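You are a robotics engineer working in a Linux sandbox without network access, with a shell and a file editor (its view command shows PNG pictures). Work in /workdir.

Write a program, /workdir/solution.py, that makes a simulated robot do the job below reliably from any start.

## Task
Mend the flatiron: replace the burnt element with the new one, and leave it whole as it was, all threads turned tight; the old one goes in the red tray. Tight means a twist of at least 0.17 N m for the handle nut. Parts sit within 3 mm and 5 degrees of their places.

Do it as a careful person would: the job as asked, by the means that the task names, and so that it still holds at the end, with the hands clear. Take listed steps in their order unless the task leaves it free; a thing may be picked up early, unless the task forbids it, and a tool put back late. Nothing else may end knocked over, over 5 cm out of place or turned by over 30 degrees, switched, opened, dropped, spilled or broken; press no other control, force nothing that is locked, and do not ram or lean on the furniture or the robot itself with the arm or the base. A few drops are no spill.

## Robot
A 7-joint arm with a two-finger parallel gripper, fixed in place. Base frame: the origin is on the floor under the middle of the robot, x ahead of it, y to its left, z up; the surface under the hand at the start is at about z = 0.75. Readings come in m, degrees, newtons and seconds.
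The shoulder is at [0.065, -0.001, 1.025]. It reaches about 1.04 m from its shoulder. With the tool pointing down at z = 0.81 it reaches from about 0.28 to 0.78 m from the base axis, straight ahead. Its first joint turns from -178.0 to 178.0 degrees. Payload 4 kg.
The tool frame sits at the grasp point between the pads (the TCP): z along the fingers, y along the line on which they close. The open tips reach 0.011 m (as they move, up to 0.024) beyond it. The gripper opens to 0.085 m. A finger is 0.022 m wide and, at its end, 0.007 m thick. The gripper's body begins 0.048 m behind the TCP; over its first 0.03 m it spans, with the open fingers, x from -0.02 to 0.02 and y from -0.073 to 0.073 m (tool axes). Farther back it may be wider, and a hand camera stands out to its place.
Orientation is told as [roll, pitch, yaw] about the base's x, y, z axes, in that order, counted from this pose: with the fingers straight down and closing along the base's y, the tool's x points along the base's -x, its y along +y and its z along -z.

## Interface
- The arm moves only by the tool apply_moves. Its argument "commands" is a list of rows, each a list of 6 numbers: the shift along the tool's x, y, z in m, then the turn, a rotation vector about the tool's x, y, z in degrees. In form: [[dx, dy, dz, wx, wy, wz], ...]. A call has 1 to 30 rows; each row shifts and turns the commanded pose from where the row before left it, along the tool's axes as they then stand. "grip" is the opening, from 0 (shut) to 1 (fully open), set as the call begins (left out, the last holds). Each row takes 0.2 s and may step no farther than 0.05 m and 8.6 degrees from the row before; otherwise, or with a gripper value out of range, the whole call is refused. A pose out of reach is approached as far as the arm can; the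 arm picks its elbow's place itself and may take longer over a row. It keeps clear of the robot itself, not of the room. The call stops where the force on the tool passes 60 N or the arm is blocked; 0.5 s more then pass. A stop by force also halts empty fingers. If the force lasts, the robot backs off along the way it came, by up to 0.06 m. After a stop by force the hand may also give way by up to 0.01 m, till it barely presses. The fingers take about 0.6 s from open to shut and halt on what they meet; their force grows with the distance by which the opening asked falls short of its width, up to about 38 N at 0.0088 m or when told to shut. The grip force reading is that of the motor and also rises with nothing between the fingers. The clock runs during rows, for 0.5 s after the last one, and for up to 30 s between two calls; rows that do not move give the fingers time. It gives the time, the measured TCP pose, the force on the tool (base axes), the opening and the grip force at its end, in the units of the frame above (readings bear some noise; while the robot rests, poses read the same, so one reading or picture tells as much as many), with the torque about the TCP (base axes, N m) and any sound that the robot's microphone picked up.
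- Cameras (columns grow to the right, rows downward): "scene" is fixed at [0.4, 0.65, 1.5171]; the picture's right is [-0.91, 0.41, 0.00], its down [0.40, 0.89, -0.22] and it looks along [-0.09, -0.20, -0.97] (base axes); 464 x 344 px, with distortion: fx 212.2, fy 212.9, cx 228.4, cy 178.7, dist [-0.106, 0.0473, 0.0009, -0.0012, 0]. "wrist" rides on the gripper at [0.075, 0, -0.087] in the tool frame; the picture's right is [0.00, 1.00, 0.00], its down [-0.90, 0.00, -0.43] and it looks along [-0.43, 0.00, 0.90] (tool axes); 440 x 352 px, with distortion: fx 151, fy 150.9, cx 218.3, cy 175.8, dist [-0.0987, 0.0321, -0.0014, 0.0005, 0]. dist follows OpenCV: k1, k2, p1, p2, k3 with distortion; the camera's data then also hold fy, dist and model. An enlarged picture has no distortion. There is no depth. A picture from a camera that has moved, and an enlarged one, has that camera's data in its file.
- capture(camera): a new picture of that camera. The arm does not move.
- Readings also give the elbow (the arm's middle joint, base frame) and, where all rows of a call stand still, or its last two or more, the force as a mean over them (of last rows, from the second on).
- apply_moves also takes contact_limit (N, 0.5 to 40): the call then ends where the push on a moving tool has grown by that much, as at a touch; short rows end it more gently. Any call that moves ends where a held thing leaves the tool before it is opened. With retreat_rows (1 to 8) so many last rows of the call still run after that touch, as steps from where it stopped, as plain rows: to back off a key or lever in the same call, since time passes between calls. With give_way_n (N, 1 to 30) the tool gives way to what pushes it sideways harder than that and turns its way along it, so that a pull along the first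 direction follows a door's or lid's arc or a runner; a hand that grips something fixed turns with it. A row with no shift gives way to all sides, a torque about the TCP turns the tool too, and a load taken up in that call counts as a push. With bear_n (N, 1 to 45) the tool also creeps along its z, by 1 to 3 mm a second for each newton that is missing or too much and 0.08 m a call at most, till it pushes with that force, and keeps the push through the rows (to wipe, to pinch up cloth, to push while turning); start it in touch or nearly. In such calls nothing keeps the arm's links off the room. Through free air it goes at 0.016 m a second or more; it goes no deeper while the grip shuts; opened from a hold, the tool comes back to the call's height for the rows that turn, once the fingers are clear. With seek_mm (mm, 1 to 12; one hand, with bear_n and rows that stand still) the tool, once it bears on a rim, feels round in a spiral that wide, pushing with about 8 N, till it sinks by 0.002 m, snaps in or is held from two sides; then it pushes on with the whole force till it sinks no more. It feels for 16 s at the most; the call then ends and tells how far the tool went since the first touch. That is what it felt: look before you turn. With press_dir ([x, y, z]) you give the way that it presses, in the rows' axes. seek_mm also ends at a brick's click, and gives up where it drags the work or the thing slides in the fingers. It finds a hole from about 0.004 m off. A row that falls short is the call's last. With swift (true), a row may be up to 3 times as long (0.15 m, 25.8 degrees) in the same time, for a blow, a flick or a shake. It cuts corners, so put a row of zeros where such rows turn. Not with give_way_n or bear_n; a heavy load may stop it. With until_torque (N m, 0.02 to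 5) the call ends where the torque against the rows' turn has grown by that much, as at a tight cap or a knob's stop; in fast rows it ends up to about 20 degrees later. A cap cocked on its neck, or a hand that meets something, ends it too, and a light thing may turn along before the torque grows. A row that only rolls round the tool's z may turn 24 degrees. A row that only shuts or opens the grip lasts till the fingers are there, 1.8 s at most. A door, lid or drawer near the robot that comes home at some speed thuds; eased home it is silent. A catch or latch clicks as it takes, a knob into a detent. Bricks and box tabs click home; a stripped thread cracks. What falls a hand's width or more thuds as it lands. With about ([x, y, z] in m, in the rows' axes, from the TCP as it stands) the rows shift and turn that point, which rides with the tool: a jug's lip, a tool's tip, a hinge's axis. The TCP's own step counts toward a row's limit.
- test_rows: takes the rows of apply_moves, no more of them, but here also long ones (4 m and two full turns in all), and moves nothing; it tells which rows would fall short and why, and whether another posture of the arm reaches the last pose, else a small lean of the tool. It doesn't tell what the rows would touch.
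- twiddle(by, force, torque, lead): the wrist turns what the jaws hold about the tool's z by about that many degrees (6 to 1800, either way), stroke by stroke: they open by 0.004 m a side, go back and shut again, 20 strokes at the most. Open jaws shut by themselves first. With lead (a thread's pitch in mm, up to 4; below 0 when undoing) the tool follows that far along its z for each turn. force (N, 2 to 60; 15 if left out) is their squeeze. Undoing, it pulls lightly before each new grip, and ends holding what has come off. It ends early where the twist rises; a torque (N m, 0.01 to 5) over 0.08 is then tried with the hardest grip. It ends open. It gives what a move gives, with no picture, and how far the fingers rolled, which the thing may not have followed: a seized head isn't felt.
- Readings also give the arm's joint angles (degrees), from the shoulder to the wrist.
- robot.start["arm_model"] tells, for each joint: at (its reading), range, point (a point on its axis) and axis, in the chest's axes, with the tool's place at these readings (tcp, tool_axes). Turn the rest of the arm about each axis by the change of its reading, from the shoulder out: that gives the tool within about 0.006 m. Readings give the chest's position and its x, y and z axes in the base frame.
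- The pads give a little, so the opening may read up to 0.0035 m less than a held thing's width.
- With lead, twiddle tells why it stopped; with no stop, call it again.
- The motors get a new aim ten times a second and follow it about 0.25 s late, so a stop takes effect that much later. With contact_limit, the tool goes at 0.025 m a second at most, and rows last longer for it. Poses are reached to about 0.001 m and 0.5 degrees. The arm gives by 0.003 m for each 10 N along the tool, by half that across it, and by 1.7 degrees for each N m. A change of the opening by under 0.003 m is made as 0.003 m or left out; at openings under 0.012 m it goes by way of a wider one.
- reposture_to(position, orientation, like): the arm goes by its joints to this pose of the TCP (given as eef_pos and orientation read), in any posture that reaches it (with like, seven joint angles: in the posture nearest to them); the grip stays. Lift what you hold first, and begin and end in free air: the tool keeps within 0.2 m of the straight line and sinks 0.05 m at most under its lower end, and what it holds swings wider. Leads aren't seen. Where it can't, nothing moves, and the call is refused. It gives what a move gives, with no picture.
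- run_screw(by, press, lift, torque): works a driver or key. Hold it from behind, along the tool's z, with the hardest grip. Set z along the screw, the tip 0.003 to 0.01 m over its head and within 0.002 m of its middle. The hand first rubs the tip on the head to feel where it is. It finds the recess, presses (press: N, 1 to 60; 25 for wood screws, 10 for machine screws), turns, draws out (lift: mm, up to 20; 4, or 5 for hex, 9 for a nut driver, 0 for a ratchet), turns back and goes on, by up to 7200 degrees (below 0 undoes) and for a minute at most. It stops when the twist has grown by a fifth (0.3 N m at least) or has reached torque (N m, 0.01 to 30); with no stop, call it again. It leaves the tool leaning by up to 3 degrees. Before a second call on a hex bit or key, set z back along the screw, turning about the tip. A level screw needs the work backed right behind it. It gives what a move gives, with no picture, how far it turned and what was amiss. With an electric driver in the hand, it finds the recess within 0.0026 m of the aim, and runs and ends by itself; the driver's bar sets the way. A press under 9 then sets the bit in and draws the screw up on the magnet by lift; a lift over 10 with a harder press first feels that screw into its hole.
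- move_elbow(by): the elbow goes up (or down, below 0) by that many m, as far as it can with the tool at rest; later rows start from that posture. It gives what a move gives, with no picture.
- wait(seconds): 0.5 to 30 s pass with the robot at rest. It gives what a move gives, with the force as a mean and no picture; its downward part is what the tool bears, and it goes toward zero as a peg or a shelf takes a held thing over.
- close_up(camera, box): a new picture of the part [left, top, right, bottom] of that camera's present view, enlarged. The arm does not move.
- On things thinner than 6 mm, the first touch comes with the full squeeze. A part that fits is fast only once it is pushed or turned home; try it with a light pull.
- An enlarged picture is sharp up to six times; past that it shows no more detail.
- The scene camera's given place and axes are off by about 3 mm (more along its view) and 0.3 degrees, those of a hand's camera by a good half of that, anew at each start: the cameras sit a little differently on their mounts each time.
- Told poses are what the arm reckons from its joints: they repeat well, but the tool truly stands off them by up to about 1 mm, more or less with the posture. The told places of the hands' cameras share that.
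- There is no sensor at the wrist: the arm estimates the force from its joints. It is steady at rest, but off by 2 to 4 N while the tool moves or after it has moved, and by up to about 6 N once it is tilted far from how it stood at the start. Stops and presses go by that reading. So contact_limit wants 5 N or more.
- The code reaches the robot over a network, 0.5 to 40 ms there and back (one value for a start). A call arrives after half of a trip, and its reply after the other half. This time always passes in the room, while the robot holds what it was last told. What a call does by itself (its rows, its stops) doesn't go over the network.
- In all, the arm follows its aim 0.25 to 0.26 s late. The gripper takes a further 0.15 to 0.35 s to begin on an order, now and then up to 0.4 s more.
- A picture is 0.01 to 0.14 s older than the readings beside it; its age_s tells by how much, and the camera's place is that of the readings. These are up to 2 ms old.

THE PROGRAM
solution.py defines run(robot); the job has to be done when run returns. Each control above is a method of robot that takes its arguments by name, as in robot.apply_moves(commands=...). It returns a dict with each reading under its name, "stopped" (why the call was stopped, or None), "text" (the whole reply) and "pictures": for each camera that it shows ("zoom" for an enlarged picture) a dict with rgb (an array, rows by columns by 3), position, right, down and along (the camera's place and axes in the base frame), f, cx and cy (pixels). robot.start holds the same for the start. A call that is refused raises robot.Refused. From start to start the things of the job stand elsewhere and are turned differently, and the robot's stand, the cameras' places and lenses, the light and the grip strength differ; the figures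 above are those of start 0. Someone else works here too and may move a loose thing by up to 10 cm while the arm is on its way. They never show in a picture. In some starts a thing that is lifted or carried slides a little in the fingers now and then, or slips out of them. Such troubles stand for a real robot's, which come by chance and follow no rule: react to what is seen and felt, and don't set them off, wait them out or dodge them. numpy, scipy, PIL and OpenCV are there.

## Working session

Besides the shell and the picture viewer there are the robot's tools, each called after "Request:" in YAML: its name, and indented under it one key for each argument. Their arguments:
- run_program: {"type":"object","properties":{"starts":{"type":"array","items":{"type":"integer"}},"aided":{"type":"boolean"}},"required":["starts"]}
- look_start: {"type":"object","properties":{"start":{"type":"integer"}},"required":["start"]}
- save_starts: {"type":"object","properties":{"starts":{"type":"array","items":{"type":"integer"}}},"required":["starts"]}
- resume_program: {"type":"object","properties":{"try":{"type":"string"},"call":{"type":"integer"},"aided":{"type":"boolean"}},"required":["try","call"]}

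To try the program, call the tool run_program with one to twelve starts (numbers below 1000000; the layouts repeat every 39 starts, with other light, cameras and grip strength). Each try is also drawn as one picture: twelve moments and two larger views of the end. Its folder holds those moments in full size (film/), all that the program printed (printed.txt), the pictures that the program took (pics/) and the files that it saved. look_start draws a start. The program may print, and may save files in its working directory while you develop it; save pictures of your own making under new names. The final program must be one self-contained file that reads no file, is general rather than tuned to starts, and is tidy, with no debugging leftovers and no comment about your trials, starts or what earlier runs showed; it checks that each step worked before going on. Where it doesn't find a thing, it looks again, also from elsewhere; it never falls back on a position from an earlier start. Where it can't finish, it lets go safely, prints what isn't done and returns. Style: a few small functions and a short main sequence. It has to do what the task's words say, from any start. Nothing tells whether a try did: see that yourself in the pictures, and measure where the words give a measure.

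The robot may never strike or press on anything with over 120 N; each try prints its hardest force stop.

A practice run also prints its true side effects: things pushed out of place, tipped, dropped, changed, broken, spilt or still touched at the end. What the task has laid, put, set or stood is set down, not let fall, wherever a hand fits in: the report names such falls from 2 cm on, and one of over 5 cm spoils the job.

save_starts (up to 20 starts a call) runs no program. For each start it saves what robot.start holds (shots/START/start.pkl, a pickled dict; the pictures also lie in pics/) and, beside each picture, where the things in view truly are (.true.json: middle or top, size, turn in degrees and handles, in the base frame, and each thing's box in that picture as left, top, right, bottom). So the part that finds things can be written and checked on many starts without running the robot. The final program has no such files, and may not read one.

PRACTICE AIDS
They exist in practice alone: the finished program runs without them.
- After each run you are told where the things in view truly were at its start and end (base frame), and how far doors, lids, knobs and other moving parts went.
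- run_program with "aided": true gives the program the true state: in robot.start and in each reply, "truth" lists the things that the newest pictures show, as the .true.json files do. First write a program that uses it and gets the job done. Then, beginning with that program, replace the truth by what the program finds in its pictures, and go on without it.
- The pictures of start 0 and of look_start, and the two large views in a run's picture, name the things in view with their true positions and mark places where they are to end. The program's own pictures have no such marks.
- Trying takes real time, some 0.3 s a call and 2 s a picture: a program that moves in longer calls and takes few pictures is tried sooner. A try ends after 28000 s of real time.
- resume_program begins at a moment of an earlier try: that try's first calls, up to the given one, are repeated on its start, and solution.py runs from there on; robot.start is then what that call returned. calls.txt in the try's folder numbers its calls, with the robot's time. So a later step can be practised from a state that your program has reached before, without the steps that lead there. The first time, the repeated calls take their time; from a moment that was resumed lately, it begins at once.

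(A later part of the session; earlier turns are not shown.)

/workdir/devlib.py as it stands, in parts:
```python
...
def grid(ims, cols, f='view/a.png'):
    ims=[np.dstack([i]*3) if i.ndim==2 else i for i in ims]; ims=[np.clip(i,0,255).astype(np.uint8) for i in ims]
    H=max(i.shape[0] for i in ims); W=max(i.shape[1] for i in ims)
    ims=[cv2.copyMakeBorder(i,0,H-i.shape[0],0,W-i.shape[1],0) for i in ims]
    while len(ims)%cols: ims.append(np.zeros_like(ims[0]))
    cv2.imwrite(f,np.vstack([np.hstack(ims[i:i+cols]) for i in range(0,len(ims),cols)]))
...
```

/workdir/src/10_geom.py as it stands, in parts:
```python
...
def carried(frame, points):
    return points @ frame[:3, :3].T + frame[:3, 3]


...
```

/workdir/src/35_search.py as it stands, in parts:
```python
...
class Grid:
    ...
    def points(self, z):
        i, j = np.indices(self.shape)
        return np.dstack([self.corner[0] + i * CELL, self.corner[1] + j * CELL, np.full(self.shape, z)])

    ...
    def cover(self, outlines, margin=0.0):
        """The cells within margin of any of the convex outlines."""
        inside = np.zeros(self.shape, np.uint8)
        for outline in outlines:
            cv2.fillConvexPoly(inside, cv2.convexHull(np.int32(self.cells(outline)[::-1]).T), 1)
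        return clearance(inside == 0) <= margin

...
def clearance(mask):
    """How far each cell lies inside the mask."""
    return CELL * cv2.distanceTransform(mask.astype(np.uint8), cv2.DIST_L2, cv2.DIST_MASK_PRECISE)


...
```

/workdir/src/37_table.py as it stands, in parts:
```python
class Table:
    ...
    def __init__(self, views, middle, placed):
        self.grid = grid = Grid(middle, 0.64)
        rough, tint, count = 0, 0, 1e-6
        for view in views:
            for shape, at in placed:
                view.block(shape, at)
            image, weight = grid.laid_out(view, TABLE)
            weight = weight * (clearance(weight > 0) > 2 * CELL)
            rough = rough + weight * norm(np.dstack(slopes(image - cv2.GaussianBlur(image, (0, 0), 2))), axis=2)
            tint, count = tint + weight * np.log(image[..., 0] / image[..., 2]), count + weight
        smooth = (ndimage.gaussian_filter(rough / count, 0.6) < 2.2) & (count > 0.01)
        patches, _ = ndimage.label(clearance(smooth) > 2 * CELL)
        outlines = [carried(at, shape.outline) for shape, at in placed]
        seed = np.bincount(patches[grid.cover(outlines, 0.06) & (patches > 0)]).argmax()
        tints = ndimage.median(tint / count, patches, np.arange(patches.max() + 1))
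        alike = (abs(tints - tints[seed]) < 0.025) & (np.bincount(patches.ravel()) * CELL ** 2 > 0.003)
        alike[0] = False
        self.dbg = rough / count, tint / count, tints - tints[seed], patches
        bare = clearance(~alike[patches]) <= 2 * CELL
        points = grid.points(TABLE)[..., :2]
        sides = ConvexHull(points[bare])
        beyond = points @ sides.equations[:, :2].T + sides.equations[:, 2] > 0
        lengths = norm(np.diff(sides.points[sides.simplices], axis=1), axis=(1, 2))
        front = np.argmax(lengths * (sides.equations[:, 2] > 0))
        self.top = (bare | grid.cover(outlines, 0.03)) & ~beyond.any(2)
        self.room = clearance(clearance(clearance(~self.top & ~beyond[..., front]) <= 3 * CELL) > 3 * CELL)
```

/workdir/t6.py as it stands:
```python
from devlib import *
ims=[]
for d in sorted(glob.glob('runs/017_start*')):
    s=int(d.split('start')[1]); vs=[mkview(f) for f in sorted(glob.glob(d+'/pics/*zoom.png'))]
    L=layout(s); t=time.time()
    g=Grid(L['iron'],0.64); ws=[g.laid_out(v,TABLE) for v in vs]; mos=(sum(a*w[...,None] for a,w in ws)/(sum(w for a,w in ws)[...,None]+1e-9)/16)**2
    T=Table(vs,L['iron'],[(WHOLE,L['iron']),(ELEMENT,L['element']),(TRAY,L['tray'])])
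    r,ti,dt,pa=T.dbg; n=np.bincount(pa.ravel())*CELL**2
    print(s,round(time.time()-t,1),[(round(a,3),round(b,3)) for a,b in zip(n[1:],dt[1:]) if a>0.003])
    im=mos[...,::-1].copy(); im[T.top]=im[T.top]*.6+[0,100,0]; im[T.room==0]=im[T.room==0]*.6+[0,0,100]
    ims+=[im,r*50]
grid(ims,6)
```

View /workdir/view/a.png

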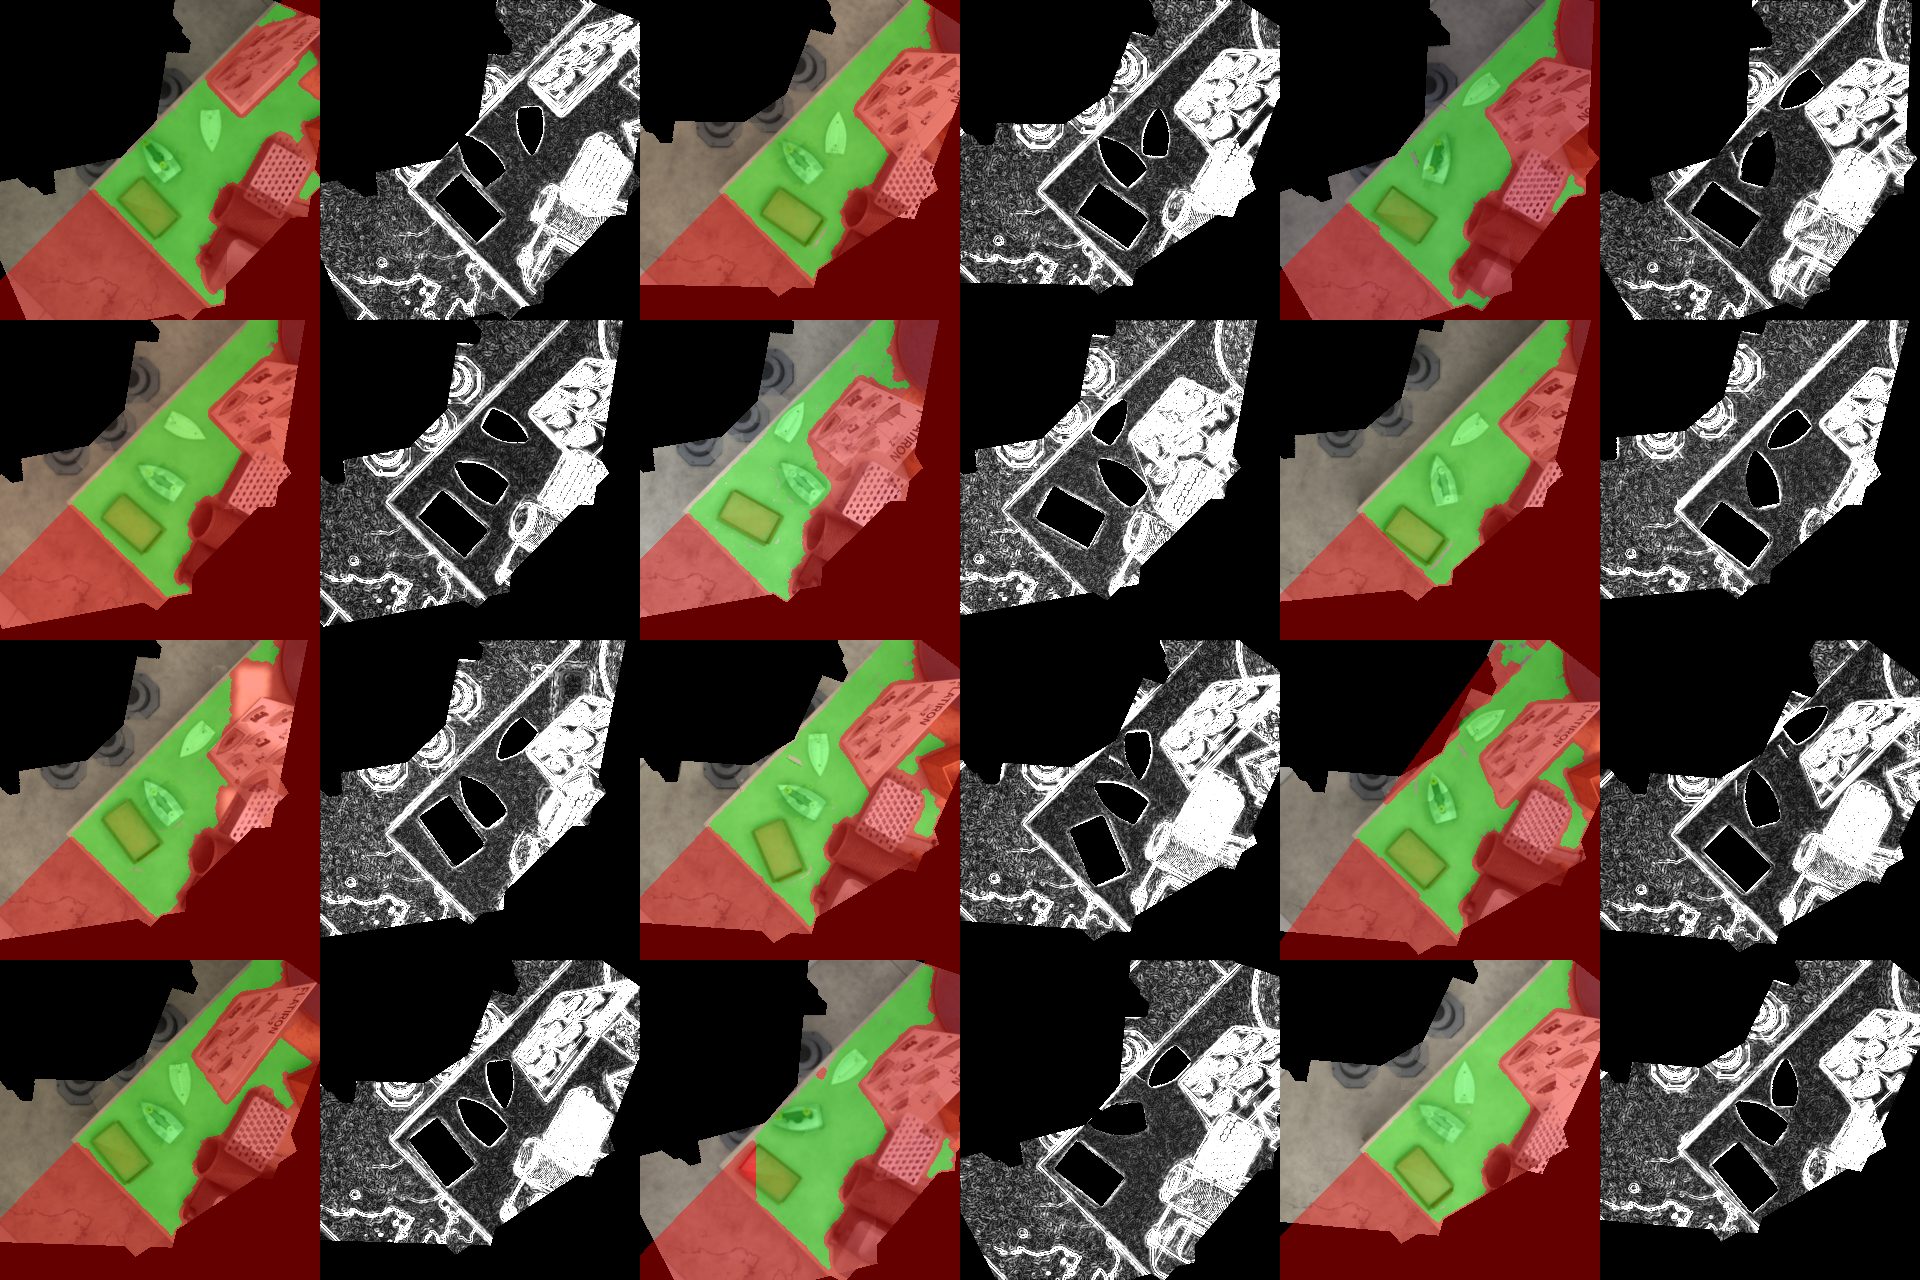

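```bash
cd /workdir && python3 - <<'E'
s=open('src/37_table.py').read()
a=s.index('        smooth = '); b=s.index('        points = grid.points')
s=s[:a]+'''        outlines = [carried(at, shape.outline) for shape, at in placed]
        smooth = (ndimage.gaussian_filter(rough / count, 0.6) < 2.2) & (count > 0.01)
        tint = ndimage.median_filter(tint / count, 5)
        tint -= np.median(tint[smooth & grid.cover(outlines, 0.05)])
        patches, number = ndimage.label(clearance(smooth & (abs(tint) < 0.024)) > 2 * CELL)
        alike = abs(ndimage.median(tint, patches, np.arange(number + 1))) < 0.013
        alike &= np.bincount(patches.ravel()) * CELL ** 2 > 0.003
        bare = clearance(~alike[patches] | (patches == 0)) <= 2 * CELL
        self.dbg = rough / count, tint
'''+s[b:]
s=s.replace("sides = ConvexHull(points[bare])","sides = ConvexHull(points[bare | grid.cover(outlines)])")
open('src/37_table.py','w').write(s)
s=open('t6.py').read()
s=s.replace("r,ti,dt,pa=T.dbg; n=np.bincount(pa.ravel())*CELL**2","r,ti=T.dbg").replace("    print(s,round(time.time()-t,1),[(round(a,3),round(b,3)) for a,b in zip(n[1:],dt[1:]) if a>0.003])\n","").replace("r*50","128+ti*2500")
open('t6.py','w').write(s)
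E
python3 t6.py
```

```text
(no output)
```

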